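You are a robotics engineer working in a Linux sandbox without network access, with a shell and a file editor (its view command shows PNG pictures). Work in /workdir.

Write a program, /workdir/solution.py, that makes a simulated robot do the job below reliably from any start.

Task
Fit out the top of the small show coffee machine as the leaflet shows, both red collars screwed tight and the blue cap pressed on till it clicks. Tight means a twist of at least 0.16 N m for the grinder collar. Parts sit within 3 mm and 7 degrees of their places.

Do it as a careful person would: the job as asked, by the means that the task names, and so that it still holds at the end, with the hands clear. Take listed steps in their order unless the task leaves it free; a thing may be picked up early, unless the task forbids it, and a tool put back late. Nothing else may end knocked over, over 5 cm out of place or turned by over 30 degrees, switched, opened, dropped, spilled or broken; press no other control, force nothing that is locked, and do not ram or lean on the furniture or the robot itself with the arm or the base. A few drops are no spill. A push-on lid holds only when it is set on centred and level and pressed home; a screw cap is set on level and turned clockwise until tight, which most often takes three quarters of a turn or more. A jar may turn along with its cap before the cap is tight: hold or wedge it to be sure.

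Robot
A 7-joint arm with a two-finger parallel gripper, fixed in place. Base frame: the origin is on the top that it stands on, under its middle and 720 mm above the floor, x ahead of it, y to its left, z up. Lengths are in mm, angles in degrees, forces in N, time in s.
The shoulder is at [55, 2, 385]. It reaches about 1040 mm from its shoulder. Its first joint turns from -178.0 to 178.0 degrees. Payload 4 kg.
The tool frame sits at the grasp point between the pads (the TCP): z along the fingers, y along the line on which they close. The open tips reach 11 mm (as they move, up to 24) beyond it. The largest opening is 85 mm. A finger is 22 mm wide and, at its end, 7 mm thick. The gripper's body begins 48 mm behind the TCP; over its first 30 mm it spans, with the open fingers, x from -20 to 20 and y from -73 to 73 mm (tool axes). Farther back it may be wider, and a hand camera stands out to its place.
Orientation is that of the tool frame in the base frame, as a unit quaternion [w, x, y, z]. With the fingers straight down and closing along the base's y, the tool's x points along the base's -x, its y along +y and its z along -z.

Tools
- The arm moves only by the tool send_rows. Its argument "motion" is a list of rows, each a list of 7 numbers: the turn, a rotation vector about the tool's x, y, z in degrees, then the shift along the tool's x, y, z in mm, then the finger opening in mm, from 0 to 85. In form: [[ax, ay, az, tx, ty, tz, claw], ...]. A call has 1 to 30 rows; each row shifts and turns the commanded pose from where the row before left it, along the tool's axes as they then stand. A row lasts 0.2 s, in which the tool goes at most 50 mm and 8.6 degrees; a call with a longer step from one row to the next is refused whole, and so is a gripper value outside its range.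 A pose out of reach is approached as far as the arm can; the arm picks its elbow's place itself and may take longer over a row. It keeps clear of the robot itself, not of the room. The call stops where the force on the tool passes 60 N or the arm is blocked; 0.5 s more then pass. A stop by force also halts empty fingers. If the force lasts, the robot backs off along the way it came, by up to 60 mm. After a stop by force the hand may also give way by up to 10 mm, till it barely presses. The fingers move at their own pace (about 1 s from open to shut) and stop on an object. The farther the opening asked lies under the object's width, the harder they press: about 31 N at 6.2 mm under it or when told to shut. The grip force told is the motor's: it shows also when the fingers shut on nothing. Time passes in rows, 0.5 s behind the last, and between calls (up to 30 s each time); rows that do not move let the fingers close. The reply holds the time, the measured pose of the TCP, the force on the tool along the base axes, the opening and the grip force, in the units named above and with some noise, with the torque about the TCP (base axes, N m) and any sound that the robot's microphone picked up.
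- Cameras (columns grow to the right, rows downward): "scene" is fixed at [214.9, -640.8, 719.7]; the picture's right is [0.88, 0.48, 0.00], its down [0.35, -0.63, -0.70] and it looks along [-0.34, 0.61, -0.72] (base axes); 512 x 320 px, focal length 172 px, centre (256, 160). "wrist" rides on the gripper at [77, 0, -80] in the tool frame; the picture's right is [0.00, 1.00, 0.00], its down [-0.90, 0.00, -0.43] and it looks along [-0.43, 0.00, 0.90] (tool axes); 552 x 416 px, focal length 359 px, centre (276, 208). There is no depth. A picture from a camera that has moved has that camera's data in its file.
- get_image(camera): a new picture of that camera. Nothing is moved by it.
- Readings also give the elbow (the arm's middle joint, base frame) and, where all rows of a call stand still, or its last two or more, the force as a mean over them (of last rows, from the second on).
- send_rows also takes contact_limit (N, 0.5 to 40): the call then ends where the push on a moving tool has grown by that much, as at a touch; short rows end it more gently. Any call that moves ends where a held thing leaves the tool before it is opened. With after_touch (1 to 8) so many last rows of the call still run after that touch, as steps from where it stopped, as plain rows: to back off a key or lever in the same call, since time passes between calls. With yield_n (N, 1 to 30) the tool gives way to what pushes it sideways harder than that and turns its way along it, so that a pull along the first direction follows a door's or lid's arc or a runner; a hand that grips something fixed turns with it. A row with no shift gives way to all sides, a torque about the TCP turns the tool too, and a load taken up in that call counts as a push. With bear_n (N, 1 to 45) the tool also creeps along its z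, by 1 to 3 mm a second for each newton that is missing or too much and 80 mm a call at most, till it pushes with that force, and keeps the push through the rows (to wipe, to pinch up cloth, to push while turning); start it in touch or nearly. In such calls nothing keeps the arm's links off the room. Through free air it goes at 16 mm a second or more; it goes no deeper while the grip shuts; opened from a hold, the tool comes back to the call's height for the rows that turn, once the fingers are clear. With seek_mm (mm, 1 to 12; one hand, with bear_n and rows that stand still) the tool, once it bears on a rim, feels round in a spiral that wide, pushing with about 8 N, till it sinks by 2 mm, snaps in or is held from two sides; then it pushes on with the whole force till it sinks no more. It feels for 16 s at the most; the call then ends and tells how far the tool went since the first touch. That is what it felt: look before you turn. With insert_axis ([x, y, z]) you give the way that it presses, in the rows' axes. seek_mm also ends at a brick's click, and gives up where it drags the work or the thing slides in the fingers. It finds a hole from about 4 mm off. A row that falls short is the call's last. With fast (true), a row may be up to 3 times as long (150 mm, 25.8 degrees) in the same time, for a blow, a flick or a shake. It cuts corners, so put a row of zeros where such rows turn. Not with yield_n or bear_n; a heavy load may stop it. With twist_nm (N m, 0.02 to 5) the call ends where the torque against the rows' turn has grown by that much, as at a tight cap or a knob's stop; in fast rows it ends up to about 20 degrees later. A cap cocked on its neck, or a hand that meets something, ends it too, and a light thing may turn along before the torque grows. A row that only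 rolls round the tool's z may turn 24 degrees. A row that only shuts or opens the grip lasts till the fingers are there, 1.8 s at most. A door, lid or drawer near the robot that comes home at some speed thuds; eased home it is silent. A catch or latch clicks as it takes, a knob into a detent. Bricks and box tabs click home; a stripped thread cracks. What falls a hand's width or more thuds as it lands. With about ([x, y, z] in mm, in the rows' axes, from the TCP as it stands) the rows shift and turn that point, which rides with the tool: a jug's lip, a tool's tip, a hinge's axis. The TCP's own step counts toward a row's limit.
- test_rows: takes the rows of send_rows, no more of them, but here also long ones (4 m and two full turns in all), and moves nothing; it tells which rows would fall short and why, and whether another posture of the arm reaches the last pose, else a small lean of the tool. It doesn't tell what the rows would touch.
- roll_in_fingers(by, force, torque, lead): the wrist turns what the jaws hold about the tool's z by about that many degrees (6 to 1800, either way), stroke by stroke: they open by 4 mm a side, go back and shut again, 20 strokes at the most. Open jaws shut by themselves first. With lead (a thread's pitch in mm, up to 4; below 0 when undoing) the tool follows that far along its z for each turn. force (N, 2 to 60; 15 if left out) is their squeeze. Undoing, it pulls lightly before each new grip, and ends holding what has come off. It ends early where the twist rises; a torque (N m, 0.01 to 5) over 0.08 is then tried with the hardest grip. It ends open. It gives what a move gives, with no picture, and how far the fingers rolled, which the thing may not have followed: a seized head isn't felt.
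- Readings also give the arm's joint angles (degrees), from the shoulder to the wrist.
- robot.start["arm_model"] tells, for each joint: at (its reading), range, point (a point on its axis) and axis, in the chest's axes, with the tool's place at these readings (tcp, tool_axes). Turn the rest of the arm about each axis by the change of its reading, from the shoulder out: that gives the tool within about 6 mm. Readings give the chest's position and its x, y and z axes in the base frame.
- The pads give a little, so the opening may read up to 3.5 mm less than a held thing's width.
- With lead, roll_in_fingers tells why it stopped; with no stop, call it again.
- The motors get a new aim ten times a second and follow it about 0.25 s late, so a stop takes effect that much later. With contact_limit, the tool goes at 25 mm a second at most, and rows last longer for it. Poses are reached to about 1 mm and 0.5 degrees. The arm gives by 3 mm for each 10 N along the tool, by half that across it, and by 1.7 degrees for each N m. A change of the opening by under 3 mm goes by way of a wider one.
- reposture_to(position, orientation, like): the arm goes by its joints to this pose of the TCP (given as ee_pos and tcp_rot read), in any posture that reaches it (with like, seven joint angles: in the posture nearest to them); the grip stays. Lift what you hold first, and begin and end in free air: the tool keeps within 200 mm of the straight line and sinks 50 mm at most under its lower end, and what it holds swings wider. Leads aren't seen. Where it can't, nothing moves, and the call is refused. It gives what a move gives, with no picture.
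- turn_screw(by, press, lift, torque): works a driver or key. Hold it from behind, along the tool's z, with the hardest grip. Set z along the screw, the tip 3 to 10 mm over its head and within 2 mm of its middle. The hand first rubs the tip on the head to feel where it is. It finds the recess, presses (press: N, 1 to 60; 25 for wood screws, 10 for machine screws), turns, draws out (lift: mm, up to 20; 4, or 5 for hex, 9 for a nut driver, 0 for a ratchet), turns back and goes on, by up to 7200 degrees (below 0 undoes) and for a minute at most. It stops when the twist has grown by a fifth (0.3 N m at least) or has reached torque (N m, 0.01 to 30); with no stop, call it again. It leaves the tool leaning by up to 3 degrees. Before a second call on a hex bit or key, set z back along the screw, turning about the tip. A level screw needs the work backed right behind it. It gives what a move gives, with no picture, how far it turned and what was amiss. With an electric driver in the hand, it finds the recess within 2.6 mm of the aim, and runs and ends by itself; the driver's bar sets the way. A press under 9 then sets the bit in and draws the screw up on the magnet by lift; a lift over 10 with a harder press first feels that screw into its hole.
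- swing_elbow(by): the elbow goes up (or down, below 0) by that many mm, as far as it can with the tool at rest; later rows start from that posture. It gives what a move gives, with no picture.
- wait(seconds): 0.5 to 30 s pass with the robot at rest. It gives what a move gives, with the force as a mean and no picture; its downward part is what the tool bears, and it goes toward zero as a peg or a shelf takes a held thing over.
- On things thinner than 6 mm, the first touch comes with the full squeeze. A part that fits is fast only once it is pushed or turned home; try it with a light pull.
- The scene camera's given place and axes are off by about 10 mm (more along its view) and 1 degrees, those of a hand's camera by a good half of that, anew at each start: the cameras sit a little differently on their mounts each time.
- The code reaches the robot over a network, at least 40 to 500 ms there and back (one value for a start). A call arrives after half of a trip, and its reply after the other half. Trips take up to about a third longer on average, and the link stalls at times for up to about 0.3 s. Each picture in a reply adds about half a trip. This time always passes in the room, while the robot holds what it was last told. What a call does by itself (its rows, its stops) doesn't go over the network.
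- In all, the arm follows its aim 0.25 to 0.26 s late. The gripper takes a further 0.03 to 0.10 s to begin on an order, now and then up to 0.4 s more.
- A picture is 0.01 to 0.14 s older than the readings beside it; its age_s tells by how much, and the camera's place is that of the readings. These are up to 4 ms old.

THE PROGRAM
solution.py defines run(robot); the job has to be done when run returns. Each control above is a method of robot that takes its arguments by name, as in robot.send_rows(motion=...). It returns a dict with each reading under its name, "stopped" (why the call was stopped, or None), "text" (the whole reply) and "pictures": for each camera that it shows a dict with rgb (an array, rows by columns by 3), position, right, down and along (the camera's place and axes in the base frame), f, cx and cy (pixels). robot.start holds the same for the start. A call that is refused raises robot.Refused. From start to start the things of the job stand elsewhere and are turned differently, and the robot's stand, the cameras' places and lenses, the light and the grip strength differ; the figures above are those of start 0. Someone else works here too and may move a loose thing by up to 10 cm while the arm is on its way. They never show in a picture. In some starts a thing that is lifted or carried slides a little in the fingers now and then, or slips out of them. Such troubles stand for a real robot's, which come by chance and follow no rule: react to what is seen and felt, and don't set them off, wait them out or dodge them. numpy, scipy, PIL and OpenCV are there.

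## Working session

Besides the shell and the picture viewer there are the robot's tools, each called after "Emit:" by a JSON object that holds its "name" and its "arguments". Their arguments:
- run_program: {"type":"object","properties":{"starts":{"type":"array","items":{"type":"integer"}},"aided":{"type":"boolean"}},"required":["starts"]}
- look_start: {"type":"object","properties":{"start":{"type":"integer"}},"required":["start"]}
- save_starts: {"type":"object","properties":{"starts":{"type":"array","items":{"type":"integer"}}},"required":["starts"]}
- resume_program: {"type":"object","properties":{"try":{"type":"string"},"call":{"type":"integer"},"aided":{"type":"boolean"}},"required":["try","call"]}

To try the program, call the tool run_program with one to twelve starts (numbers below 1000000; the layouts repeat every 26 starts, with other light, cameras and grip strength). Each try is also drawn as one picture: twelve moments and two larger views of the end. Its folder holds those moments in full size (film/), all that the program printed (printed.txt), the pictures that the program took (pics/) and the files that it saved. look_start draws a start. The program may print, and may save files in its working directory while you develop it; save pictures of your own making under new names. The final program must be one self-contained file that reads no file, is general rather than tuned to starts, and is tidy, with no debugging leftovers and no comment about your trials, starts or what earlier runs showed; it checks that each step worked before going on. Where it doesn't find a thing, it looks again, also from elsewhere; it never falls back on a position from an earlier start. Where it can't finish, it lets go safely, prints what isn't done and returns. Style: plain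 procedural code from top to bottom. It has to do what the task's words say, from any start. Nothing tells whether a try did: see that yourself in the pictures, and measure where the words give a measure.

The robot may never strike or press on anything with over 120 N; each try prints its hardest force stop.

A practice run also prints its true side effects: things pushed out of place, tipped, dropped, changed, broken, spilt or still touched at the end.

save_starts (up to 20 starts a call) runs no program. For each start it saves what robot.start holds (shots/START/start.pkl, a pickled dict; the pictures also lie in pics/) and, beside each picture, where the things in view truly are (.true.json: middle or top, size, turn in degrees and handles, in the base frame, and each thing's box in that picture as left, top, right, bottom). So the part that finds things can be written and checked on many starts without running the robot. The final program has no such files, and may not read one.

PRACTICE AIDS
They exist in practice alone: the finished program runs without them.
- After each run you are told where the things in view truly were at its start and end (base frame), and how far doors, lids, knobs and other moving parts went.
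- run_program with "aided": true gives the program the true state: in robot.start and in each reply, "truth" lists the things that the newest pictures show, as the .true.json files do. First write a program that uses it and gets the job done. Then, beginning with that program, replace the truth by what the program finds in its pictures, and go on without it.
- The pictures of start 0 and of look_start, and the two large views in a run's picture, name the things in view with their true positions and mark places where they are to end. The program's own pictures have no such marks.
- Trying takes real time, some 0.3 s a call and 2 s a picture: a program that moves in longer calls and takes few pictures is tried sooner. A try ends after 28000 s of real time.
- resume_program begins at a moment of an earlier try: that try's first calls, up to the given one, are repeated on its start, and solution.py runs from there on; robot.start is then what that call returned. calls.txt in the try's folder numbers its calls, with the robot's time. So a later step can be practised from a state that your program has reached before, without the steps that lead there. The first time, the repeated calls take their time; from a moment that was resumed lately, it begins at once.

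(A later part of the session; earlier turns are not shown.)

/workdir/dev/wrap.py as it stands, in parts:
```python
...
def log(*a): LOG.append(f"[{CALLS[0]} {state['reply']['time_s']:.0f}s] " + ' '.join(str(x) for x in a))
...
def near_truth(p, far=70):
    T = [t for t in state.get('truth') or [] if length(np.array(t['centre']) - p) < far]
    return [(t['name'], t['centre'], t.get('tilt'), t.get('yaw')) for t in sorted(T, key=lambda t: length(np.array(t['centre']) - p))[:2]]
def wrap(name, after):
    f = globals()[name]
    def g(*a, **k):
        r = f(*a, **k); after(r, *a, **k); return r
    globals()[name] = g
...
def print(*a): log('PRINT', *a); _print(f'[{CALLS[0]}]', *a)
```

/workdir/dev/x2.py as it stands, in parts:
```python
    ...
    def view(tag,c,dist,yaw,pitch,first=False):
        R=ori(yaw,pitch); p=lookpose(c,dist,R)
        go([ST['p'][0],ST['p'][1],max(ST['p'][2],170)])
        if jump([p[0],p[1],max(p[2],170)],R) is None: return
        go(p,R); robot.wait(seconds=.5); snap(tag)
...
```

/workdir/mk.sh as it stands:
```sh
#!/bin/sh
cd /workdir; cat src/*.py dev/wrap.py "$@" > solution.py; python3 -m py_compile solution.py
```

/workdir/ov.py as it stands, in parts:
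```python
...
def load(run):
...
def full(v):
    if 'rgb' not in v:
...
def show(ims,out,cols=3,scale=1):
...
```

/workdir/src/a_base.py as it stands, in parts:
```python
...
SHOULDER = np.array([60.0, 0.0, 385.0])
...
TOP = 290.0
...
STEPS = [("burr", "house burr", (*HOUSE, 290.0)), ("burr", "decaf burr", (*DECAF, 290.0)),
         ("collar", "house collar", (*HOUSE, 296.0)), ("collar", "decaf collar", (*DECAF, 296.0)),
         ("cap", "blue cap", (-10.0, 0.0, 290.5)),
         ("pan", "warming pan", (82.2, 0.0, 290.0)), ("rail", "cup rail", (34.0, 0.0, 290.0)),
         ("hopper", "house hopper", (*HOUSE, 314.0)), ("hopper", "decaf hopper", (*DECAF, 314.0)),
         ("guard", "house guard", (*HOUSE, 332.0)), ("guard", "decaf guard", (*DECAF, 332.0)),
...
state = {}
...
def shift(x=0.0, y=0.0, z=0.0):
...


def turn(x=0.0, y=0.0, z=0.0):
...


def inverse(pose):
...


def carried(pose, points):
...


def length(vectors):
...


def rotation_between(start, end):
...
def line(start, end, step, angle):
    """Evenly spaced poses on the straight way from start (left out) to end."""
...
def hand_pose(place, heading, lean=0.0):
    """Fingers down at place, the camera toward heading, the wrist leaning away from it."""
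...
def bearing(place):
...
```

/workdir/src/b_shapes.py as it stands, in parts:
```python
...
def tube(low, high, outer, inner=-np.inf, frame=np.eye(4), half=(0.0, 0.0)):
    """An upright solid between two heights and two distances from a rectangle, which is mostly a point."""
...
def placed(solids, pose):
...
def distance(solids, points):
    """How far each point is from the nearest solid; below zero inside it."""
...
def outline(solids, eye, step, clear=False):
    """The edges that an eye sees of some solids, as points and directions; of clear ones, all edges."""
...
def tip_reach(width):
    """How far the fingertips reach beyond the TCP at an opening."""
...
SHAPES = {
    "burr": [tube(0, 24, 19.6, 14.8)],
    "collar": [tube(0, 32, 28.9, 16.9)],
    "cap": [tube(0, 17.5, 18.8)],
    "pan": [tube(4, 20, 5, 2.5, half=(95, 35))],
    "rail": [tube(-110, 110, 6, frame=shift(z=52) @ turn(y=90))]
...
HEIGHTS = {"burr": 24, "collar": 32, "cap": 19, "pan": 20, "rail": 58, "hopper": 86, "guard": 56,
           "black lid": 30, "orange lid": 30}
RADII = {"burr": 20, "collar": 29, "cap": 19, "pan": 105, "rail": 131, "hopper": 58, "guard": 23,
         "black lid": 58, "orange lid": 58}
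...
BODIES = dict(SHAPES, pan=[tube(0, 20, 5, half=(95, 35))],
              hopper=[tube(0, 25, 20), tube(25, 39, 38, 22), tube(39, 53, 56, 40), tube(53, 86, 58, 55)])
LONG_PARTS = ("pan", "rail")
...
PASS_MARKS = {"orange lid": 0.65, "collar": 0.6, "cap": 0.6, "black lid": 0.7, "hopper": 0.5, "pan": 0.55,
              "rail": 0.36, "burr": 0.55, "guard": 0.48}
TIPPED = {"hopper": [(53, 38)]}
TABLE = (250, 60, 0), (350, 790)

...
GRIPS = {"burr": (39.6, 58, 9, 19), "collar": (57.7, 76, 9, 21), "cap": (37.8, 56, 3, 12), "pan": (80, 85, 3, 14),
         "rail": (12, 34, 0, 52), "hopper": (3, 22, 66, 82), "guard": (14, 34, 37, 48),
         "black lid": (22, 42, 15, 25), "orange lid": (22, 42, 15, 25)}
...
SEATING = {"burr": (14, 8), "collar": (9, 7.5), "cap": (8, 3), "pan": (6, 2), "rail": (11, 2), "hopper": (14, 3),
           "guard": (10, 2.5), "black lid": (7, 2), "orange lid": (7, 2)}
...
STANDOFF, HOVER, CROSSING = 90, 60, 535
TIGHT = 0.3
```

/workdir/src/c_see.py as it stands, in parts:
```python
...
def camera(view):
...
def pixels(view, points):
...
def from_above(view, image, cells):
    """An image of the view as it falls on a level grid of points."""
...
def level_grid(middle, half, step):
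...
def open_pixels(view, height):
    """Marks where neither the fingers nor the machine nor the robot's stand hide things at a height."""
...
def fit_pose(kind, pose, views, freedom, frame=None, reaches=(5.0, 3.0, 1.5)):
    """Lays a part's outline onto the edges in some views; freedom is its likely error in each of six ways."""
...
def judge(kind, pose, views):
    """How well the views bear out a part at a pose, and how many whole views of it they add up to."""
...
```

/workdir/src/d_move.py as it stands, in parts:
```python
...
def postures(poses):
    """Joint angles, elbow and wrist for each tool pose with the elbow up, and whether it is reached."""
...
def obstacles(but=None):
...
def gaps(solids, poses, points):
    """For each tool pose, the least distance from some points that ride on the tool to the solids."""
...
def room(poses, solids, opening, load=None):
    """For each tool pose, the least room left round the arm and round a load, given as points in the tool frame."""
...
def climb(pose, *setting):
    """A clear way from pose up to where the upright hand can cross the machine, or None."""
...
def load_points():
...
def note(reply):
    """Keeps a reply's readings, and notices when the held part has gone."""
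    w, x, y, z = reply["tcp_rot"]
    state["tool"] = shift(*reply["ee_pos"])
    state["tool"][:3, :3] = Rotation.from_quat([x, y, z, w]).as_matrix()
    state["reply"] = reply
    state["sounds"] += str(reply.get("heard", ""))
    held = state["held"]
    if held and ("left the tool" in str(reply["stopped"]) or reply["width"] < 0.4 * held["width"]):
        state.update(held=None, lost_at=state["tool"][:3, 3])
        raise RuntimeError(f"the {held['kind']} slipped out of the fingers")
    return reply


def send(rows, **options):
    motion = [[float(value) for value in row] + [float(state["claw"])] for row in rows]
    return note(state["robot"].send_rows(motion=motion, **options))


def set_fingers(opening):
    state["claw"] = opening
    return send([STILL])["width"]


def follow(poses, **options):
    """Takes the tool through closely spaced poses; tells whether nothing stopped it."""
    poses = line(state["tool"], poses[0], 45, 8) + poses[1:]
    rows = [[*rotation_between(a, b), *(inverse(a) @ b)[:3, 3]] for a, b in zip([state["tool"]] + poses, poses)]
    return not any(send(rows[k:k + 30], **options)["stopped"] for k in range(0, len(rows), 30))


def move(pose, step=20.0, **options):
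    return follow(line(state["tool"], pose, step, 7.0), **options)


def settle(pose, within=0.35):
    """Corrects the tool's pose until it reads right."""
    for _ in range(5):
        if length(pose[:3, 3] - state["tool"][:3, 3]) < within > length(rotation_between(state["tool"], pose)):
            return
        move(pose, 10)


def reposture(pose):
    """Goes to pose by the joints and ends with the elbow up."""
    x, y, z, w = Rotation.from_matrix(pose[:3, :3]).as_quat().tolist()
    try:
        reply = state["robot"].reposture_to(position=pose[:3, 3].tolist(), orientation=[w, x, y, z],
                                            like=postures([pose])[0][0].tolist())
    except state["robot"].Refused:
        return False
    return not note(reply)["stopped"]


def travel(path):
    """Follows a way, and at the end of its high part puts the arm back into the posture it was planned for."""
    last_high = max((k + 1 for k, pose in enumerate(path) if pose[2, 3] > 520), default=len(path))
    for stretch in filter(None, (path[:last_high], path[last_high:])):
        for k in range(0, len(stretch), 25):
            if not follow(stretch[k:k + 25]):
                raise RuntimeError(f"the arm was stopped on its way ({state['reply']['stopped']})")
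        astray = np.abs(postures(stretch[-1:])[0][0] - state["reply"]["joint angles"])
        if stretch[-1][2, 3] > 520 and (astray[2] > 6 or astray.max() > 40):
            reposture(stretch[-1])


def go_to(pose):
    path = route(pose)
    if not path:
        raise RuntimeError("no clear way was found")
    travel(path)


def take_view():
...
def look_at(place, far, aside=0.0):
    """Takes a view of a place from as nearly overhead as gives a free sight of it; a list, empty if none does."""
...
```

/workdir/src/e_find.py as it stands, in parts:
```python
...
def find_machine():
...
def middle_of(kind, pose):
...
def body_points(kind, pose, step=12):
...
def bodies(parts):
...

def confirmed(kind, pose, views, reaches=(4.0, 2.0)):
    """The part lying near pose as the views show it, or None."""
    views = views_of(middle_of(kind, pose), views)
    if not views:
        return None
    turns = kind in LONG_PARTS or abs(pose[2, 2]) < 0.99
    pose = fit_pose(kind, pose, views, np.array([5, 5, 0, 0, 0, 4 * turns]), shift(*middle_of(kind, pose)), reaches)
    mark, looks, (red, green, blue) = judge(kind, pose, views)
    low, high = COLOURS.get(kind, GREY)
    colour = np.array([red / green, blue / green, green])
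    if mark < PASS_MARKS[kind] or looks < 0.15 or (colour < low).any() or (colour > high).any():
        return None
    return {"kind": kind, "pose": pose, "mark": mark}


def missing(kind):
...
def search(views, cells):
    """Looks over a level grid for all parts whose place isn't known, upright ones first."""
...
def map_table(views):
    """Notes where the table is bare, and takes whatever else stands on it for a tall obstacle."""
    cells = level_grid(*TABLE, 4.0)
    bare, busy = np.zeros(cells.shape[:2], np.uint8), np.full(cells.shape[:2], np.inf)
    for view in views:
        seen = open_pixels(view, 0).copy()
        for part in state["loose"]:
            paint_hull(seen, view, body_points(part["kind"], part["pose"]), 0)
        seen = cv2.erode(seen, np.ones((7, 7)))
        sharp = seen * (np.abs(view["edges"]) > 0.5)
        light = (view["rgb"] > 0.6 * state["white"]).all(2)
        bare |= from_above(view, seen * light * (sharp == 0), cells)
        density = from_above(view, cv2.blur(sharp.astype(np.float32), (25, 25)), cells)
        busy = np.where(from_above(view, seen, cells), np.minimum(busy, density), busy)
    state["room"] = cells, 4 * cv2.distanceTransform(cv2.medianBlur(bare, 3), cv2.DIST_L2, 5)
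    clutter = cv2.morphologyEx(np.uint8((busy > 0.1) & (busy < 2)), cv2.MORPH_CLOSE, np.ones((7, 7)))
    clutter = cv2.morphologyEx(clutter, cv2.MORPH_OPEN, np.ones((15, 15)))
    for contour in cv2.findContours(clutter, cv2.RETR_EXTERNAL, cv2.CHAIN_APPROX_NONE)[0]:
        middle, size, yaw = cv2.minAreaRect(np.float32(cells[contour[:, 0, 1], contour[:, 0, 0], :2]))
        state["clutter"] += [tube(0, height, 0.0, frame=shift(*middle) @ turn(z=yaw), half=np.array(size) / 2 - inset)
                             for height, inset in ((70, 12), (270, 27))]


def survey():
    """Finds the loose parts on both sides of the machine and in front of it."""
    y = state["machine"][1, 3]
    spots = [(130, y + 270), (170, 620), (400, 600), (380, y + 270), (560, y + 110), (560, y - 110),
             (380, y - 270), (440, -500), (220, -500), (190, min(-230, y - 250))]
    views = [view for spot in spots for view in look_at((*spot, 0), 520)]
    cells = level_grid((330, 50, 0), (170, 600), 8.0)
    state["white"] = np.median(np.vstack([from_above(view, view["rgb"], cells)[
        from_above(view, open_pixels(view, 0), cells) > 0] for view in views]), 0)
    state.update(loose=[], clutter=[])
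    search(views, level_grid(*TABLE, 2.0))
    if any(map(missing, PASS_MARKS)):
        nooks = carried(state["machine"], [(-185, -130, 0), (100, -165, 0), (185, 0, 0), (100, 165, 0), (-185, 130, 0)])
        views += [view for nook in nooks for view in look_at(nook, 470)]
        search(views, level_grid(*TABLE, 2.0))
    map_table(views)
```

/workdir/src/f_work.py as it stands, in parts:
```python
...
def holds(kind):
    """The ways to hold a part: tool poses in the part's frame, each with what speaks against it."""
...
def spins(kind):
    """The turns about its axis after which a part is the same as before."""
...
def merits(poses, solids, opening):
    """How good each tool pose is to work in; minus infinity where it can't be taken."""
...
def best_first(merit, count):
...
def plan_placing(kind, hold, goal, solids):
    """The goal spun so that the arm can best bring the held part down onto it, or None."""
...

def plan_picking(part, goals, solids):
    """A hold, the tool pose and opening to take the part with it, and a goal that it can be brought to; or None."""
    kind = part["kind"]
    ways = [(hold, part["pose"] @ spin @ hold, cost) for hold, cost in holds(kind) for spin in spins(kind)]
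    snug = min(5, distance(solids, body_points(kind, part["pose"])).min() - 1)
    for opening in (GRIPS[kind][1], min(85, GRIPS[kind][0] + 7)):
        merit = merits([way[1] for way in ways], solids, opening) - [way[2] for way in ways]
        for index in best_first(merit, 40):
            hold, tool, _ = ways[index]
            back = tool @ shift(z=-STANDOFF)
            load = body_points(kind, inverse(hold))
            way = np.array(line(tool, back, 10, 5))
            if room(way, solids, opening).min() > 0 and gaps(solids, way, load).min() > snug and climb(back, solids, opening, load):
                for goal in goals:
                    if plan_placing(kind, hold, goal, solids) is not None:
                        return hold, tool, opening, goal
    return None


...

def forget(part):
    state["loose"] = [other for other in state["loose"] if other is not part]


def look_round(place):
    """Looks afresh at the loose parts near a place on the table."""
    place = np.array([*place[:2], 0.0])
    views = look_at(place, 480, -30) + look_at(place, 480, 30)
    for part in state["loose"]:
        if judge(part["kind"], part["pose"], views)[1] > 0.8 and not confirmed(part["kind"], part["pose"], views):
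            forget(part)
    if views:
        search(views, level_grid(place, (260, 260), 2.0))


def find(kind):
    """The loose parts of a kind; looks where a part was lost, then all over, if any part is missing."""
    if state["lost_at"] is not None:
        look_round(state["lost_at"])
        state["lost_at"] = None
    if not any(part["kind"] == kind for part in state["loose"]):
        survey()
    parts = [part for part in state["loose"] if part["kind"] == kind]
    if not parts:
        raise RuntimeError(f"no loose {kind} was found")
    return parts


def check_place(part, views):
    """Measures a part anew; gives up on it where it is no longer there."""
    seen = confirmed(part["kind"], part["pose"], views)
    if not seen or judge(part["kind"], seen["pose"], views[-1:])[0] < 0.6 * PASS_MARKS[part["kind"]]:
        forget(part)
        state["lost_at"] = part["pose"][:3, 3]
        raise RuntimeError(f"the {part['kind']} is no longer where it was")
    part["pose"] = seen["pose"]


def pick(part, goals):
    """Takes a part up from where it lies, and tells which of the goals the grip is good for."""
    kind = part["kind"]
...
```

Emit:
{"name": "run_program", "arguments": {"starts": [0], "aided": true}}

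```text
start 0: the program ran to its end; ended at 199 s after 152 calls; force stops 0; side effects: none; picture: runs/017_start0/film.png
truly, at the start (base frame, mm): cup warming pan middle [479.0, -293.0, 10.0], turned 97.0 degrees; cup rail middle [480.0, 398.0, 29.0], turned 89.0 degrees; ring burr middle [383.0, -156.0, 12.0], turned 101.0 degrees; empty bean hopper middle [252.0, -196.0, 43.0], turned 77.0 degrees; finger guard middle [249.0, -319.0, 28.0], turned -158.0 degrees; house lid middle [300.0, -492.0, 15.0], turned -81.0 degrees; finger guard middle [316.0, 381.0, 28.0], turned 139.0 degrees; tablet chute cap middle [431.0, -456.0, 10.0], turned 115.0 degrees; grinder collar middle [344.0, -318.0, 16.0], turned 100.0 degrees
truly, at the end (base frame, mm): cup warming pan middle [479.0, -293.0, 10.0], turned 97.0 degrees; ring burr middle [383.0, -156.0, 12.0], turned 101.0 degrees; empty bean hopper middle [252.0, -196.0, 43.0], turned 77.0 degrees; finger guard middle [249.0, -319.0, 28.0], turned -158.0 degrees; house lid middle [300.0, -492.0, 15.0], turned -81.0 degrees; tablet chute cap middle [431.0, -456.0, 10.0], turned 115.0 degrees; grinder collar middle [344.0, -318.0, 16.0], turned 100.0 degrees
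```

```bash
cd /workdir && cat > /tmp/a.py <<'E'
import sys; sys.path.insert(0,'/workdir')
from ov import *
o=pickle.load(open('runs/017_start0/e1.pkl','rb')); C=o[0][2].copy(); E={}
for tag,rows,T,q in o[1:]:
    for r in rows: C=C@shift(*r[3:])@turn(*r[:3])
    E.setdefault(tag,[]).append(np.r_[T[:3,3]-C[:3,3],rotation_between(C,T)])
for t,e in E.items():
    e=np.array(e); d=np.diff(e,axis=0); print(t,'mean',e.mean(0),'std',e.std(0),'dstd',d.std(0))
for t in('updown8c','creep','eps'): print(np.array(E[t])[:10].T.round(1))
E
python3 /tmp/a.py
```

```text
tiny mean [-0.1   0.23  0.04 -0.05  0.01 -0.01] std [0.25 0.46 0.23 0.06 0.03 0.02] dstd [0.32 0.43 0.29 0.07 0.04 0.04]
tinyc mean [-0.   -0.06  0.25 -0.03  0.01 -0.  ] std [0.35 0.3  0.4  0.05 0.02 0.  ] dstd [0.51 0.39 0.62 0.09 0.04 0.  ]
tiny+still mean [ 0.12  0.12  0.11 -0.01  0.   -0.  ] std [0.23 0.37 0.32 0.02 0.   0.  ] dstd [0.3  0.43 0.51 0.04 0.   0.  ]
updown mean [-0.52  0.24  0.   -0.06  0.01 -0.  ] std [0.23 0.14 0.33 0.06 0.11 0.  ] dstd [0.3  0.24 0.59 0.11 0.21 0.  ]
updown8 mean [-0.13  0.18  0.34 -0.05  0.03 -0.  ] std [0.22 0.24 0.27 0.06 0.05 0.  ] dstd [0.38 0.24 0.39 0.11 0.09 0.  ]
updown8c mean [ 0.01  0.03  0.27 -0.06  0.02 -0.01] std [0.34 0.35 0.3  0.06 0.05 0.02] dstd [0.55 0.52 0.47 0.1  0.07 0.04]
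creep mean [0.27 0.45 0.15 0.   0.   0.  ] std [0.25 0.34 0.16 0.   0.   0.  ] dstd [0.18 0.44 0.15 0.   0.   0.  ]
eps mean [0.03 0.72 0.22 0.   0.   0.  ] std [0.03 0.   0.   0.   0.   0.  ] dstd [0.05 0.   0.   0.   0.   0.  ]
[[ 0.1 -0.4  0.5  0.3 -0.1 -0.3 -0.2 -0.3 -0.6  0.3]
 [-0.1 -0.2  0.2  0.1 -0.1 -0.3 -0.3 -0.1  0.4 -0.6]
 [ 0.5 -0.   0.7  0.1  0.2  0.1 -0.   0.4  1.1  0.1]
 [ 0.  -0.1  0.  -0.1  0.  -0.1  0.  -0.1 -0.1  0. ]
 [ 0.   0.1  0.   0.1  0.   0.1  0.   0.1 -0.   0. ]
 [ 0.  -0.   0.  -0.   0.  -0.   0.  -0.  -0.1  0. ]]
[[ 0.   0.   0.   0.2  0.2  0.2  0.6  0.6  0.6  0.4]
 [ 0.2  0.4  0.6  0.3  0.5  0.7  0.2  0.5  0.7  0.1]
 [-0.1 -0.2 -0.2  0.4  0.4  0.4  0.2  0.2  0.2  0.1]
 [ 0.   0.   0.   0.   0.   0.   0.   0.   0.   0. ]
 [ 0.   0.   0.   0.   0.   0.   0.   0.   0.   0. ]
 [ 0.   0.   0.   0.   0.   0.   0.   0.   0.   0. ]]
[[ 0.   0.   0.   0.   0.  -0.1  0.   0.   0.   0. ]
 [ 0.7  0.7  0.7  0.7  0.7  0.7  0.7  0.7  0.7  0.7]
 [ 0.2  0.2  0.2  0.2  0.2  0.2  0.2  0.2  0.2  0.2]
 [ 0.   0.   0.   0.   0.   0.   0.   0.   0.   0. ]
 [ 0.   0.   0.   0.   0.   0.   0.   0.   0.   0. ]
 [ 0.   0.   0.   0.   0.   0.   0.   0.   0.   0. ]]
```

```bash
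cd /workdir && grep -h -m1 'now lies on' runs/015_start0/log.txt | sed 's/.*stopped in/stopped in/'; cat > /tmp/a.py <<'E'
import sys; sys.path.insert(0,'/workdir')
from ov import *
ims=[]
for run,kinds in (('016_start2',['pan']),('016_start6',['pan','rail']),('015_start0',['pan','hopper','guard'])):
    V=load(run)
    for k in kinds:
        v=full([v for v in V if v['held'] and v['held']['kind']==k][-1]); P=v['tool']@inverse(v['held']['hold'])
        pts,_=outline(SHAPES[k],carried(inverse(P),camera(v)[:3,3]),3,k=='hopper'); im=np.uint8(v['rgb']).copy()
        for q in pixels(v,carried(P,pts)):
            if np.abs(q).max()<3000: cv2.circle(im,tuple(int(round(a)) for a in q),1,(0,255,0),-1)
        ims.append(im)
show(ims,'pics/a.png',3)
E
python3 /tmp/a.py
```

```text
stopped in row 10: the force on the tool changed by as much as was asked; the commanded pose now lies on the row's line, as far along as the tool got
```

View /workdir/pics/a.png

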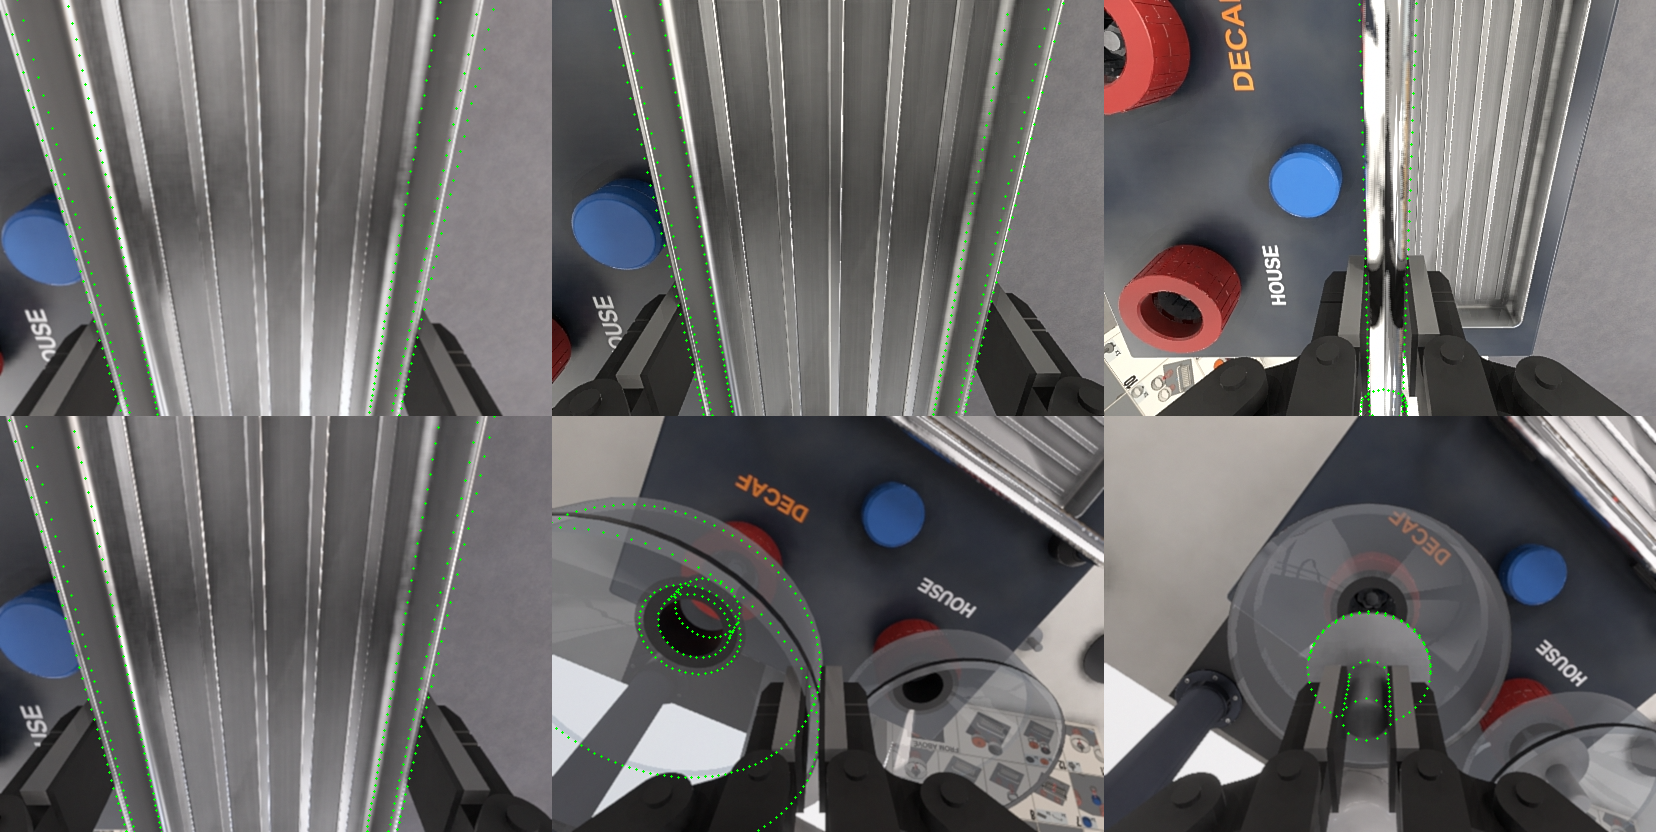

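```bash
cd /workdir && cat > /tmp/a.py <<'E'
import sys; sys.path.insert(0,'/workdir')
from ov import *
ims=[]
for run in ('016_start2','016_start6','015_start0','016_start7'):
    V=load(run); i=[k for k,v in enumerate(V) if v['held'] and v['held']['kind']=='pan'][0]
    h=V[i]['held']; P=h['home']; T=V[i]['tool']
    print(run,'est yaw',rotation_between(np.eye(4),P)[2],'tool',np.degrees(np.arctan2(T[1,0],T[0,0])),[(t['yaw'],t['size']) for v in V[i-1:i+1] for t in v['truth'] if 'pan' in t['name']])
    if run in('016_start2','016_start7'):
      for v in V[i-2:i]:
        cells=carried(P@turn(z=90),level_grid((0,0,3),(48,110),0.3)); ims.append(from_above(full(v),v['rgb'],cells))
show(ims,'pics/a.png',2)
E
python3 /tmp/a.py
```

```text
016_start2 est yaw 87.51142895617583 tool -92.5926987105237 [(88.0, [200.0, 80.0, 20.0]), (88.0, [200.0, 80.0, 20.0])]
016_start6 est yaw 91.78684602188979 tool -88.29952992407831 [(92.0, [200.0, 80.0, 20.0]), (92.0, [200.0, 80.0, 20.0])]
015_start0 est yaw 96.48018214441193 tool -83.35307951359106 [(97.0, [200.0, 80.0, 20.0]), (97.0, [200.0, 80.0, 20.0])]
016_start7 est yaw 103.1303570691125 tool -77.08695105669925 [(-77.0, [200.0, 80.0, 20.0]), (-77.0, [200.0, 80.0, 20.0])]
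```

View /workdir/pics/a.png

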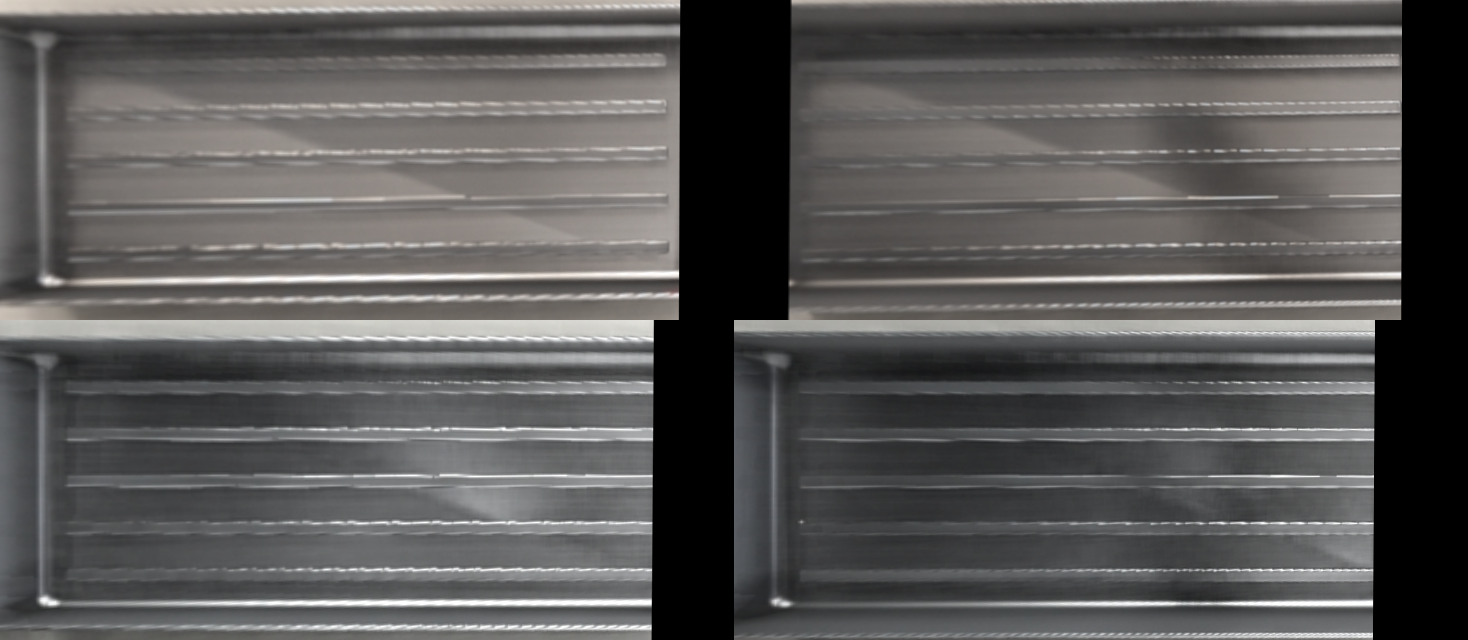

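```bash
cd /workdir && cat > /tmp/a.py <<'E'
import sys; sys.path.insert(0,'/workdir')
from ov import *
ribs=[tube(3,3,1.5,frame=shift(y=14*k),half=(88.5,0)) for k in range(-2,3)]
M={'ribs':ribs,'A':[tube(1,20,5,3.6,half=(95,35))]+ribs,'B':[tube(2,20,2,0.6,half=(98,38))]+ribs,'C':[tube(20,20,3,1.6,half=(97,37))]+ribs}
for run in ('016_start2','016_start6','015_start0','016_start7'):
    V=load(run); i,j=[k for k,v in enumerate(V) if v['held'] and v['held']['kind']=='pan']
    P=V[i]['held']['home']; W=[full(v) for v in V[i-3:i]]; print(run)
    for n,m in M.items():
        SHAPES['pan']=m; o=[]; t=time.time()
        for vs in ([W[0]],[W[1]],[W[2]],W):
            Q=fit_pose('pan',P,vs,np.array([5,5,0,0,0,4]),reaches=(4,2,1.2)); o.append(np.r_[(inverse(P)@Q)[:2,3],rotation_between(P,Q)[2]])
        v=full(V[j]); H=v['tool']@inverse(v['held']['hold']); G=fit_pose('pan',H,[v],np.array([0,.7,5,.5,2,2]),v['tool']@shift(z=12),reaches=(4,2,1.2))
        print(' ',n,*o,'hand',(inverse(H)@G)[:3,3],rotation_between(H,G),round(judge('pan',Q,W[:1])[0],2),round(time.time()-t,1))
E
OMP_NUM_THREADS=1 python3 /tmp/a.py
```

```text
016_start2
  ribs [-0.18 -0.5   0.18] [-0.33 -0.48  0.82] [ 1.58 -0.47  0.79] [-0.24 -0.49  0.8 ] hand [ 0.01 -0.34  0.21] [ 0.85 -0.16  0.92] 0.49 0.3
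  A [-0.17 -0.48  0.13] [-0.37 -1.05  0.44] [ 0.69 -0.73  0.62] [-0.28 -0.8   0.58] hand [-0.02 -0.36  0.51] [0.27 0.32 0.91] 0.66 0.6
  B [-0.27 -0.46  0.13] [ 0.57 -1.06  0.42] [ 0.91 -0.73  0.61] [ 0.16 -0.81  0.57] hand [-0.   -0.37  0.09] [-0.09  0.05  0.92] 0.64 0.5
  C [-0.02 -0.31  0.42] [-0.49 -0.99  0.47] [ 0.86 -0.69  0.64] [-0.23 -0.67  0.69] hand [ 0.   -0.33 -0.03] [ 0.13 -0.01  0.87] 0.63 0.4
016_start6
  ribs [-0.01 -0.11 -0.16] [ 0.21 -0.1  -0.03] [ 0.78 -0.02  0.01] [ 0.53 -0.05 -0.01] hand [ 0.   -0.15  0.29] [ 0.01 -0.04  0.06] 0.49 0.3
  A [-0.34  0.12 -0.23] [-0.06 -0.08 -0.05] [ 1.93  0.   -0.01] [ 0.07 -0.03 -0.03] hand [ 0.01 -0.22 -0.25] [-1.37 -0.18  0.07] 0.72 0.5
  B [-0.6   0.03 -0.15] [-0.67 -0.06 -0.06] [ 0.66  0.02 -0.03] [ 0.55 -0.01 -0.04] hand [ 0.02 -0.23 -0.25] [-2.8  -0.25  0.04] 0.7 0.5
  C [-0.22  0.26 -0.19] [ 0.04 -0.05 -0.05] [ 0.81  0.06 -0.01] [ 0.02  0.01 -0.03] hand [ 0.02 -0.22 -0.32] [ 0.08 -0.31  0.12] 0.66 0.4
015_start0
  ribs [-1.32 -0.64 -0.18] [-0.2  -0.17  0.59] [ 0.33 -0.39  0.52] [ 0.21 -0.32  0.54] hand [ 0.03 -0.22  0.22] [ 1.16 -0.4   0.48] 0.72 0.3
  A [-0.46 -0.47 -0.01] [-0.38 -0.53  0.31] [ 0.97 -0.48  0.49] [-0.16 -0.53  0.39] hand [ 0.01 -0.25  0.23] [ 0.73 -0.13  0.47] 0.78 0.5
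  B [-0.55 -0.48 -0.05] [ 0.69 -0.52  0.31] [-0.31 -0.51  0.47] [-0.58 -0.54  0.38] hand [ 0.02 -0.23 -0.07] [ 0.17 -0.31  0.47] 0.77 0.5
  C [-0.4  -0.49  0.12] [-0.62 -0.4   0.43] [ 0.36 -0.48  0.49] [-0.49 -0.48  0.44] hand [ 0.02 -0.21 -0.14] [ 0.62 -0.37  0.42] 0.78 0.4
016_start7
  ribs [-0.15  0.33  0.32] [ 0.36 -0.09  0.05] [0.58 0.05 0.06] [0.4  0.05 0.07] hand [0.   0.19 0.9 ] [ 0.83 -0.07  0.22] 0.6 0.3
  A [-0.69 -0.25 -0.21] [ 1.83 -0.09 -0.03] [0.99 0.1  0.05] [-0.    0.05  0.01] hand [-0.    0.15  0.7 ] [-0.21  0.02  0.22] 0.71 0.5
  B [-0.77  0.09  0.01] [ 0.87 -0.04 -0.09] [0.13 0.13 0.01] [ 0.57  0.07 -0.03] hand [0.   0.13 0.48] [-0.87 -0.03  0.23] 0.7 0.5
  C [-0.04  0.03  0.29] [-0.29  0.07 -0.14] [0.62 0.2  0.07] [-0.    0.16  0.  ] hand [0.01 0.17 0.68] [ 0.71 -0.13  0.2 ] 0.69 0.4
```

```bash
cd /workdir && python3 - <<'E'
def sub(f,a,b,new):
    s=open(f).read(); i=s.index(a); j=s.index(b,i) if b else len(s); open(f,'w').write(s[:i]+new+s[j:])
def rep(f,a,b):
    s=open(f).read(); assert a in s,(f,a); open(f,'w').write(s.replace(a,b))
B,C,D,E_,F=['src/'+n+'.py' for n in('b_shapes','c_see','d_move','e_find','f_work')]
rep(B,'''    "pan": [tube(4, 20, 5, 2.5, half=(95, 35))],''','''    "pan": [tube(20, 20, 3, 1.6, half=(97, 37))]
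    + [tube(3, 3, 1.5, frame=shift(y=rib), half=(88.5, 0)) for rib in range(-28, 29, 14)],''')
rep(B,'STILL = ','''# How far a held part may have shifted along and turned about the tool's axes.
PLAY = {"pan": (0, 0.7, 5, 0.3, 2, 2), "rail": (0, 0.3, 0, 0, 0, 2), "hopper": (3, 2, 5, 2, 2, 2)}
USUAL_PLAY = (3, 0.3, 5, 0.3, 1, 0.3)
STILL = ''')
rep(D,'''    state["reply"] = reply
''','''    state["aim"], state["reply"] = state["tool"], reply
''')
rep(D,'''reply["width"] < 0.4 * held["width"])''','''reply["width"] < max(0.8, held["width"] - 6))''')
sub(D,'def send','def set_fingers','''def send(rows, **options):
    """Sends rows, and keeps track of the commanded pose, which is steadier than the measured one."""
    start = aim = state["aim"]
    for row in rows:
        aim = aim @ shift(*row[3:]) @ turn(*row[:3])
    motion = [[float(value) for value in row] + [float(state["claw"])] for row in rows]
    reply = note(state["robot"].send_rows(motion=motion, **options))
    way, left = (aim - start)[:3, 3], (aim - state["tool"])[:3, 3]
    if reply["stopped"]:
        left = (left - way * (left @ way) / (way @ way + 1e-9)) * ("contact_limit" in options)
    if length(left) < 1.2:
        state["aim"] = shift(*0.7 * left) @ state["tool"]
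    return reply


''')
sub(D,'def follow','def reposture','''def follow(poses, **options):
    """Takes the tool through closely spaced poses; tells whether nothing stopped it."""
    while poses:
        poses = line(state["aim"], poses[0], 45, 8) + poses[1:]
        rows = [[*rotation_between(a, b), *(inverse(a) @ b)[:3, 3]] for a, b in zip([state["aim"]] + poses, poses[:30])]
        if send(rows, **options)["stopped"]:
            return False
        poses = poses[30:]
    return True


def move(pose, step=10.0, **options):
    return follow(line(state["aim"], pose, step, 7.0), **options)


def rise(height):
    move(shift(z=height) @ state["aim"])


''')
sub(D,'def travel','def go_to','''def travel(path):
    """Follows a way, and at the end of its high part puts the arm back into the posture it was planned for."""
    last_high = max((k + 1 for k, pose in enumerate(path) if pose[2, 3] > 400), default=len(path))
    for stretch in filter(None, (path[:last_high], path[last_high:])):
        if not follow(stretch):
            raise RuntimeError(f"the arm was stopped on its way ({state['reply']['stopped']})")
        astray = np.abs(postures(stretch[-1:])[0][0] - state["reply"]["joint angles"])
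        if (astray[2] > 6 or astray.max() > 40) and room(stretch[-1:], obstacles(), 85, load_points())[0] > 24:
            reposture(stretch[-1])


''')
rep(E_,'''"mark": mark}''','''"mark": mark, "sure": looks > 1.5}''')
rep(E_,'''        state["clutter"] += [tube(0, height, 0.0, frame=shift(*middle) @ turn(z=yaw), half=np.array(size) / 2 - inset)
                             for height, inset in ((70, 12), (270, 27))]''','''        state["clutter"] += [tube(0, height, 0.0, frame=shift(*middle) @ turn(z=yaw), half=np.array(size) / 2 - inset)
                             for height, inset in ((70, 12), (270, 27)) if max(size) > 100]''')
rep(E_,'''    state["room"] = cells,''','''    bare[distance(bodies(state["loose"]), cells + [0, 0, 20]) < 40] = 1
    state["table"] = cells,''')
sub(E_,'def survey',None,'''def forget(part):
    state["loose"] = [other for other in state["loose"] if other is not part]


def still_there(part, views):
    """Measures a part anew if the last of the views shows it, and otherwise forgets it."""
    seen = confirmed(part["kind"], part["pose"], views)
    if seen and judge(part["kind"], seen["pose"], views[-1:])[0] > 0.6 * PASS_MARKS[part["kind"]]:
        part.update(seen, sure=True)
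        return True
    forget(part)
    return False


def explore(views, cells):
    """Searches a grid, and takes another look at each find that no two views bear out."""
    for _ in range(4):
        search(views, cells)
        checks = []
        for part in [part for part in state["loose"] if not part["sure"]]:
            closer = look_at(middle_of(part["kind"], part["pose"]), 330)
            checks.append(still_there(part, closer))
            views += closer
        if all(checks):
            return


def survey():
    """Finds the loose parts on both sides of the machine and in front of it."""
    y = state["machine"][1, 3]
    spots = [(130, y + 270), (170, 620), (400, 600), (380, y + 270), (560, y + 110), (560, y - 110),
             (380, y - 270), (440, -500), (220, -500), (190, min(-230, y - 250))]
    views = [view for spot in spots for view in look_at((*spot, 0), 520)]
    cells = level_grid((330, 50, 0), (170, 600), 8.0)
    state["white"] = np.median(np.vstack([from_above(view, view["rgb"], cells)[
        from_above(view, open_pixels(view, 0), cells) > 0] for view in views]), 0)
    state["loose"] = []
    explore(views, level_grid(*TABLE, 2.0))
    if any(map(missing, PASS_MARKS)):
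        views += [view for nook in carried(state["machine"], NOOKS) for view in look_at(nook, 470)]
        explore(views, level_grid(*TABLE, 2.0))
    map_table(views)


def look_round(place):
    """Looks afresh at the loose parts near a place, on the table and on the machine's top."""
    top = carried(state["machine"], [0, 0, TOP])
    for middle, half in ((top, 150), (place * [1, 1, 0], 260))[int(length(place - top) > 280 or place[2] < TOP):]:
        views = look_at(middle, 220 + half, -30) + look_at(middle, 220 + half, 30)
        for part in state["loose"]:
            if judge(part["kind"], part["pose"], views)[1] > 0.8 and not confirmed(part["kind"], part["pose"], views):
                forget(part)
        if views:
            explore(views, level_grid(middle, (half, half), 2.0))
        if not any(map(missing, PASS_MARKS)):
            return


def find(kind):
    """The loose parts of a kind; looks where a part was lost, then all over, if one is missing."""
    if state["lost_at"] is not None:
        place, state["lost_at"] = state["lost_at"], None
        look_round(place)
    if missing(kind):
        survey()
    parts = [part for part in state["loose"] if part["kind"] == kind]
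    if not parts:
        raise RuntimeError(f"no loose {kind} was found")
    return parts
''')
rep(E_,'''    cells = level_grid(*TABLE, 4.0)
''','''    cells, state["clutter"] = level_grid(*TABLE, 4.0), []
''')
rep(E_,'reaches=(4.0, 2.0)):','reaches=(4.0, 2.0, 1.2)):')
rep(B,'TABLE = (','NOOKS = [(-185, -130, 0), (-60, -170, 0), (100, -165, 0), (185, 0, 0), (100, 165, 0), (-60, 170, 0), (-185, 130, 0)]\nTABLE = (')
sub(F,'def plan_picking',None,'''def plan_picking(part, goal, solids):
    """A hold that serves to bring a part to goal, with the tool pose and opening to take it; or None."""
    kind = part["kind"]
    ways = [(hold, part["pose"] @ spin @ hold, cost) for hold, cost in holds(kind) for spin in spins(kind)]
    snug = min(5, distance(solids, body_points(kind, part["pose"])).min() - 1)
    for opening in (GRIPS[kind][1], min(85, GRIPS[kind][0] + 7)):
        merit = merits([way[1] for way in ways], solids, opening) - [way[2] for way in ways]
        for index in best_first(merit, 40):
            hold, tool, _ = ways[index]
            way, load = np.array(line(tool, tool @ shift(z=-STANDOFF), 10, 5)), body_points(kind, inverse(hold))
            if (room(way, solids, opening).min() > 0 and gaps(solids, way, load).min() > snug
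                    and plan_placing(kind, hold, goal, solids) is not None and climb(way[-1], solids, opening, load)):
                return hold, tool, opening
    return None


def seat_pose(kind, place):
    return state["machine"] @ shift(*place) @ turn(z=90 * (kind in LONG_PARTS))


def free_spot(part):
    """An upright pose on bare table near a part, where it can be reached even when the machine is fitted out."""
    kind, (cells, bare) = part["kind"], state["table"]
    solids = obstacles(part) + bodies({"kind": step[0], "pose": seat_pose(step[0], step[2])} for step in STEPS)
    spots = cells[::5, ::5][bare[::5, ::5] > RADII[kind] + 25]
    poses = np.array([shift(*spot) @ turn(z=bearing(spot) + yaw) for spot in spots
                      for yaw in ((0, 45, 90, -45) if kind in LONG_PARTS else (0,))])
    if len(poses):
        apart = gaps(solids, poses, body_points(kind, np.eye(4), 20))
        merit = merits(poses @ min(holds(kind), key=lambda way: way[1])[0], solids, GRIPS[kind][1])
        merit += np.where(apart > 12, 0.3 * apart, -np.inf) - 0.01 * length(poses[:, :3, 3] - part["pose"][:3, 3])
        for index in best_first(merit, 1):
            return poses[index]
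    raise RuntimeError(f"there is no free place for the {kind}")


# ---------------------------------------------------------------- picking up

def check_place(part, views):
    if not still_there(part, views):
        state["lost_at"] = middle_of(part["kind"], part["pose"])
        raise RuntimeError(f"the {part['kind']} is no longer where it was")


def pick(part, goal):
    """Takes a part up from where it lies, with a grip that serves to bring it to goal."""
    kind = part["kind"]
    views = look_at(middle_of(kind, part["pose"]), 400)
    check_place(part, views)
    plan = plan_picking(part, goal, obstacles(part))
    if not plan:
        raise RuntimeError(f"there is no room to grip the {kind}")
    hold, tool, opening = plan
    grip, state["claw"] = inverse(part["pose"]) @ tool, opening
    go_to(tool @ shift(z=-STANDOFF))
    views = views if kind in LONG_PARTS else []
    for back in (35, 28):
        views.append(take_view())
        check_place(part, views)
        move(part["pose"] @ grip @ shift(z=-back), contact_limit=8)
    tool = part["pose"] @ grip
    if not move(tool, 4, contact_limit=8) and length(state["tool"][:3, 3] - tool[:3, 3]) > 3:
        raise RuntimeError(f"the fingers met something beside the {kind}")
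    width = set_fingers(0)
    if abs(width - GRIPS[kind][0]) > min(4, 0.8 * GRIPS[kind][0]):
        set_fingers(opening)
        raise RuntimeError(f"the fingers missed the {kind}")
    x, _, z = (inverse(tool) @ state["tool"])[:3, 3]
    forget(part)
    state["held"] = dict(part, hold=hold @ shift(x, 0, z), width=width)
    move(tool @ shift(z=-STANDOFF))


def check_hold():
    """Measures how the part sits in the fingers, where it may have slid."""
    held, views = state["held"], [take_view()]
    kind, pads = held["kind"], state["tool"] @ shift(z=12)
    play = np.array(PLAY.get(kind, USUAL_PLAY))
    poses = [fit_pose(kind, shift(z=-slide) @ state["tool"] @ inverse(held["hold"]), views, play, pads, (3.0, 2.0, 1.2))
             for slide in {0, 0.8 * play[2], 1.6 * play[2]}]
    held["hold"] = inverse(max(poses, key=lambda pose: judge(kind, pose, views)[0])) @ state["tool"]


# ---------------------------------------------------------------- putting down

def bring_over(goal):
    """Carries the held part to just above goal; gives the goal spun as the part now is."""
    held = state["held"]
    goal = plan_placing(held["kind"], held["hold"], goal, obstacles())
    if goal is None:
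        raise RuntimeError(f"there is no room to put the {held['kind']} down")
    go_to(shift(z=HOVER) @ goal @ held["hold"])
    check_hold()
    return goal


def lower(goal, start):
    """Feels the held part down from a height over goal; tells how far above goal it meets something."""
    target = goal @ state["held"]["hold"]
    if move(shift(z=start) @ target, contact_limit=6):
        move(shift(z=-4) @ target, 1.5, contact_limit=6)
    return state["tool"][2, 3] - target[2, 3]


def release():
    held, state["held"] = state["held"], None
    set_fingers(min(85, held["width"] + 14))
    move(state["aim"] @ shift(z=-25), 8)
    rise(50)


def set_down(goal):
    """Stands the held part on the table."""
    goal = bring_over(goal)
    lower(goal, 12)
    state["loose"].append({"kind": state["held"]["kind"], "pose": goal, "sure": True})
    release()


def set_aside(part):
    goal = free_spot(part)
    pick(part, goal)
    set_down(goal)


def seat(goal):
    """Feels the held part into its seat, trying all round the aim where it lands on a rim."""
    held = state["held"]
    entry, enough = SEATING[held["kind"]]
    goal = bring_over(goal)
    for far in (0, 0, 1.2, 2.4):
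        for angle in np.linspace(0, 360, max(1, round(4 * far)), endpoint=False):
            height = lower(shift(*(turn(z=angle) @ shift(far))[:2, 3]) @ goal, entry + 7)
            if height < enough:
                return
            rise(max(entry + 7 - height, 5))
        if held["kind"] == "rail":
            # The camera can't tell how far the rail has slid, so its feet feel for the top beside the pins.
            rise(12)
            slide = lower(shift(*-24 * state["machine"][:2, 0]) @ goal, entry + 19)
            held["hold"] = shift(z=slide) @ held["hold"]
            rise(entry + 7)
        else:
            rise(20)
            check_hold()
    raise RuntimeError(f"the {held['kind']} did not go into its seat")


def hand_over(pose, opening, height):
    """Brings the empty hand, fingers straight down, to a height over a fitted part."""
    poses = [hand_pose(pose[:3, 3] + [0, 0, height], heading) for heading in range(-180, 180, 10)]
    tool = poses[np.argmax(merits([shift(z=40) @ pose for pose in poses], obstacles(), opening))]
    set_fingers(opening)
    go_to(shift(z=40) @ tool)
    move(shift(z=25) @ tool)
    move(tool, 3, contact_limit=6)


def tighten(goal):
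    """Screws a collar down until the wrist feels it is tight."""
    hand_over(goal, 74, 18 + tip_reach(58))
    for _ in range(6):
        reply = note(state["robot"].roll_in_fingers(by=1800, force=30, torque=TIGHT, lead=2))
        if reply["stopped"]:
            break
    set_fingers(0)
    for _ in range(25):
        if send([[0, 0, 1, 0, 0, 0]] + [STILL] * 3)["wrist_torque"][2] > TIGHT:
            break
    set_fingers(74)
    rise(75)


def press_home(goal):
    """Presses the cap with the shut fingertips until it clicks."""
    hand_over(goal, 0, HEIGHTS["cap"] + tip_reach(0))
    for force in (20, 30, 42):
        send([STILL] * 8, bear_n=force)
        if "snap" in state["sounds"] or "click" in state["sounds"]:
            break
    rise(60)
    set_fingers(60)


def sits_right(kind, goal, views):
    pose = fit_pose(kind, goal, views, np.array([2, 2, 4, 3, 3, kind in LONG_PARTS]), reaches=(3.0, 2.0, 1.5))
    off = length(middle_of(kind, pose) - middle_of(kind, goal))
    return judge(kind, pose, views)[0] > 0.3 and off < 3 and length(rotation_between(goal, pose)) < 6


def keep_in_reach(part, goal):
    """Sets aside the other parts that the arm could no longer get at once this one is at goal."""
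    for other in [other for other in state["loose"] if other is not part]:
        solids = obstacles(other) + placed(BODIES[part["kind"]], goal)
        tools = [other["pose"] @ spin @ hold for hold, _ in holds(other["kind"]) for spin in spins(other["kind"])]
        now, then = (room(tools, around, GRIPS[other["kind"]][0]).max() for around in (obstacles(other), solids))
        if then < min(now - 1, 8):
            set_aside(other)


def fit(kind, place):
    goal = seat_pose(kind, place)
    part = min(find(kind), key=lambda part: np.sign(place[1]) * -part["pose"][1, 3])
    if goal[2, 3] + HEIGHTS[kind] > SHOULDER[2]:
        keep_in_reach(part, goal)
    pick(part, goal)
    state["sounds"] = ""
    seat(goal)
    release()
    state["fitted"].append({"kind": kind, "pose": goal})
    if kind == "collar":
        tighten(goal)
    if kind == "cap":
        press_home(goal)
    sits_right(kind, goal, [take_view()] + look_at(middle_of(kind, goal), 260))


def run(robot):
    state.update(robot=robot, claw=85, sounds="", mount_error=np.eye(4), held=None, lost_at=None,
                 loose=[], fitted=[], clutter=[])
    note(robot.start)
    find_machine()
    survey()
    for kind, name, place in STEPS:
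        for _ in range(4):
            try:
                fit(kind, place)
                break
            except RuntimeError as trouble:
                print(f"{name}: {trouble}")
                move(state["aim"] @ shift(z=-40), contact_limit=10)
                if state["held"]:
                    set_down(free_spot(state["held"]))
        else:
            return
    look_at(carried(state["machine"], [-20, 0, 330]), 380)
''')
open('ed.py','w').write('''def sub(f,a,b,new):
    s=open(f).read(); i=s.index(a); j=s.index(b,i) if b else len(s); open(f,'w').write(s[:i]+new+s[j:])
def rep(f,a,b):
    s=open(f).read(); assert a in s,(f,a); open(f,'w').write(s.replace(a,b))
A,B,C,D,E_,F=['/workdir/src/'+n+'.py' for n in('a_base','b_shapes','c_see','d_move','e_find','f_work')]
''')
E
cat > dev/w1.py <<'E'
_ch = check_hold
def check_hold():
    h = state['held']; P = state['tool'] @ inverse(h['hold']); _ch(); r = state['tool'] @ inverse(h['hold']); m = middle_of(h['kind'], r)
    t = [t for t in near_truth(m) if h['kind'].split()[-1] in t[0]]
    log('hold', h['kind'], 'w', h['width'], 'change', m - middle_of(h['kind'], P), 'tilt', np.degrees(np.arccos([r[2, 2]])), *(('err', m - t[0][1], 'true tilt', t[0][2]) if t else ()))
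wrap('sits_right', lambda r, kind, goal, *a: log('SITS', kind, r, middle_of(kind, goal), near_truth(middle_of(kind, goal), 25)))
wrap('set_down', lambda r, goal: print('set down', state['loose'][-1]['kind'], goal[:2, 3]))
E
./mk.sh dev/w1.py
```

```text
(no output)
```

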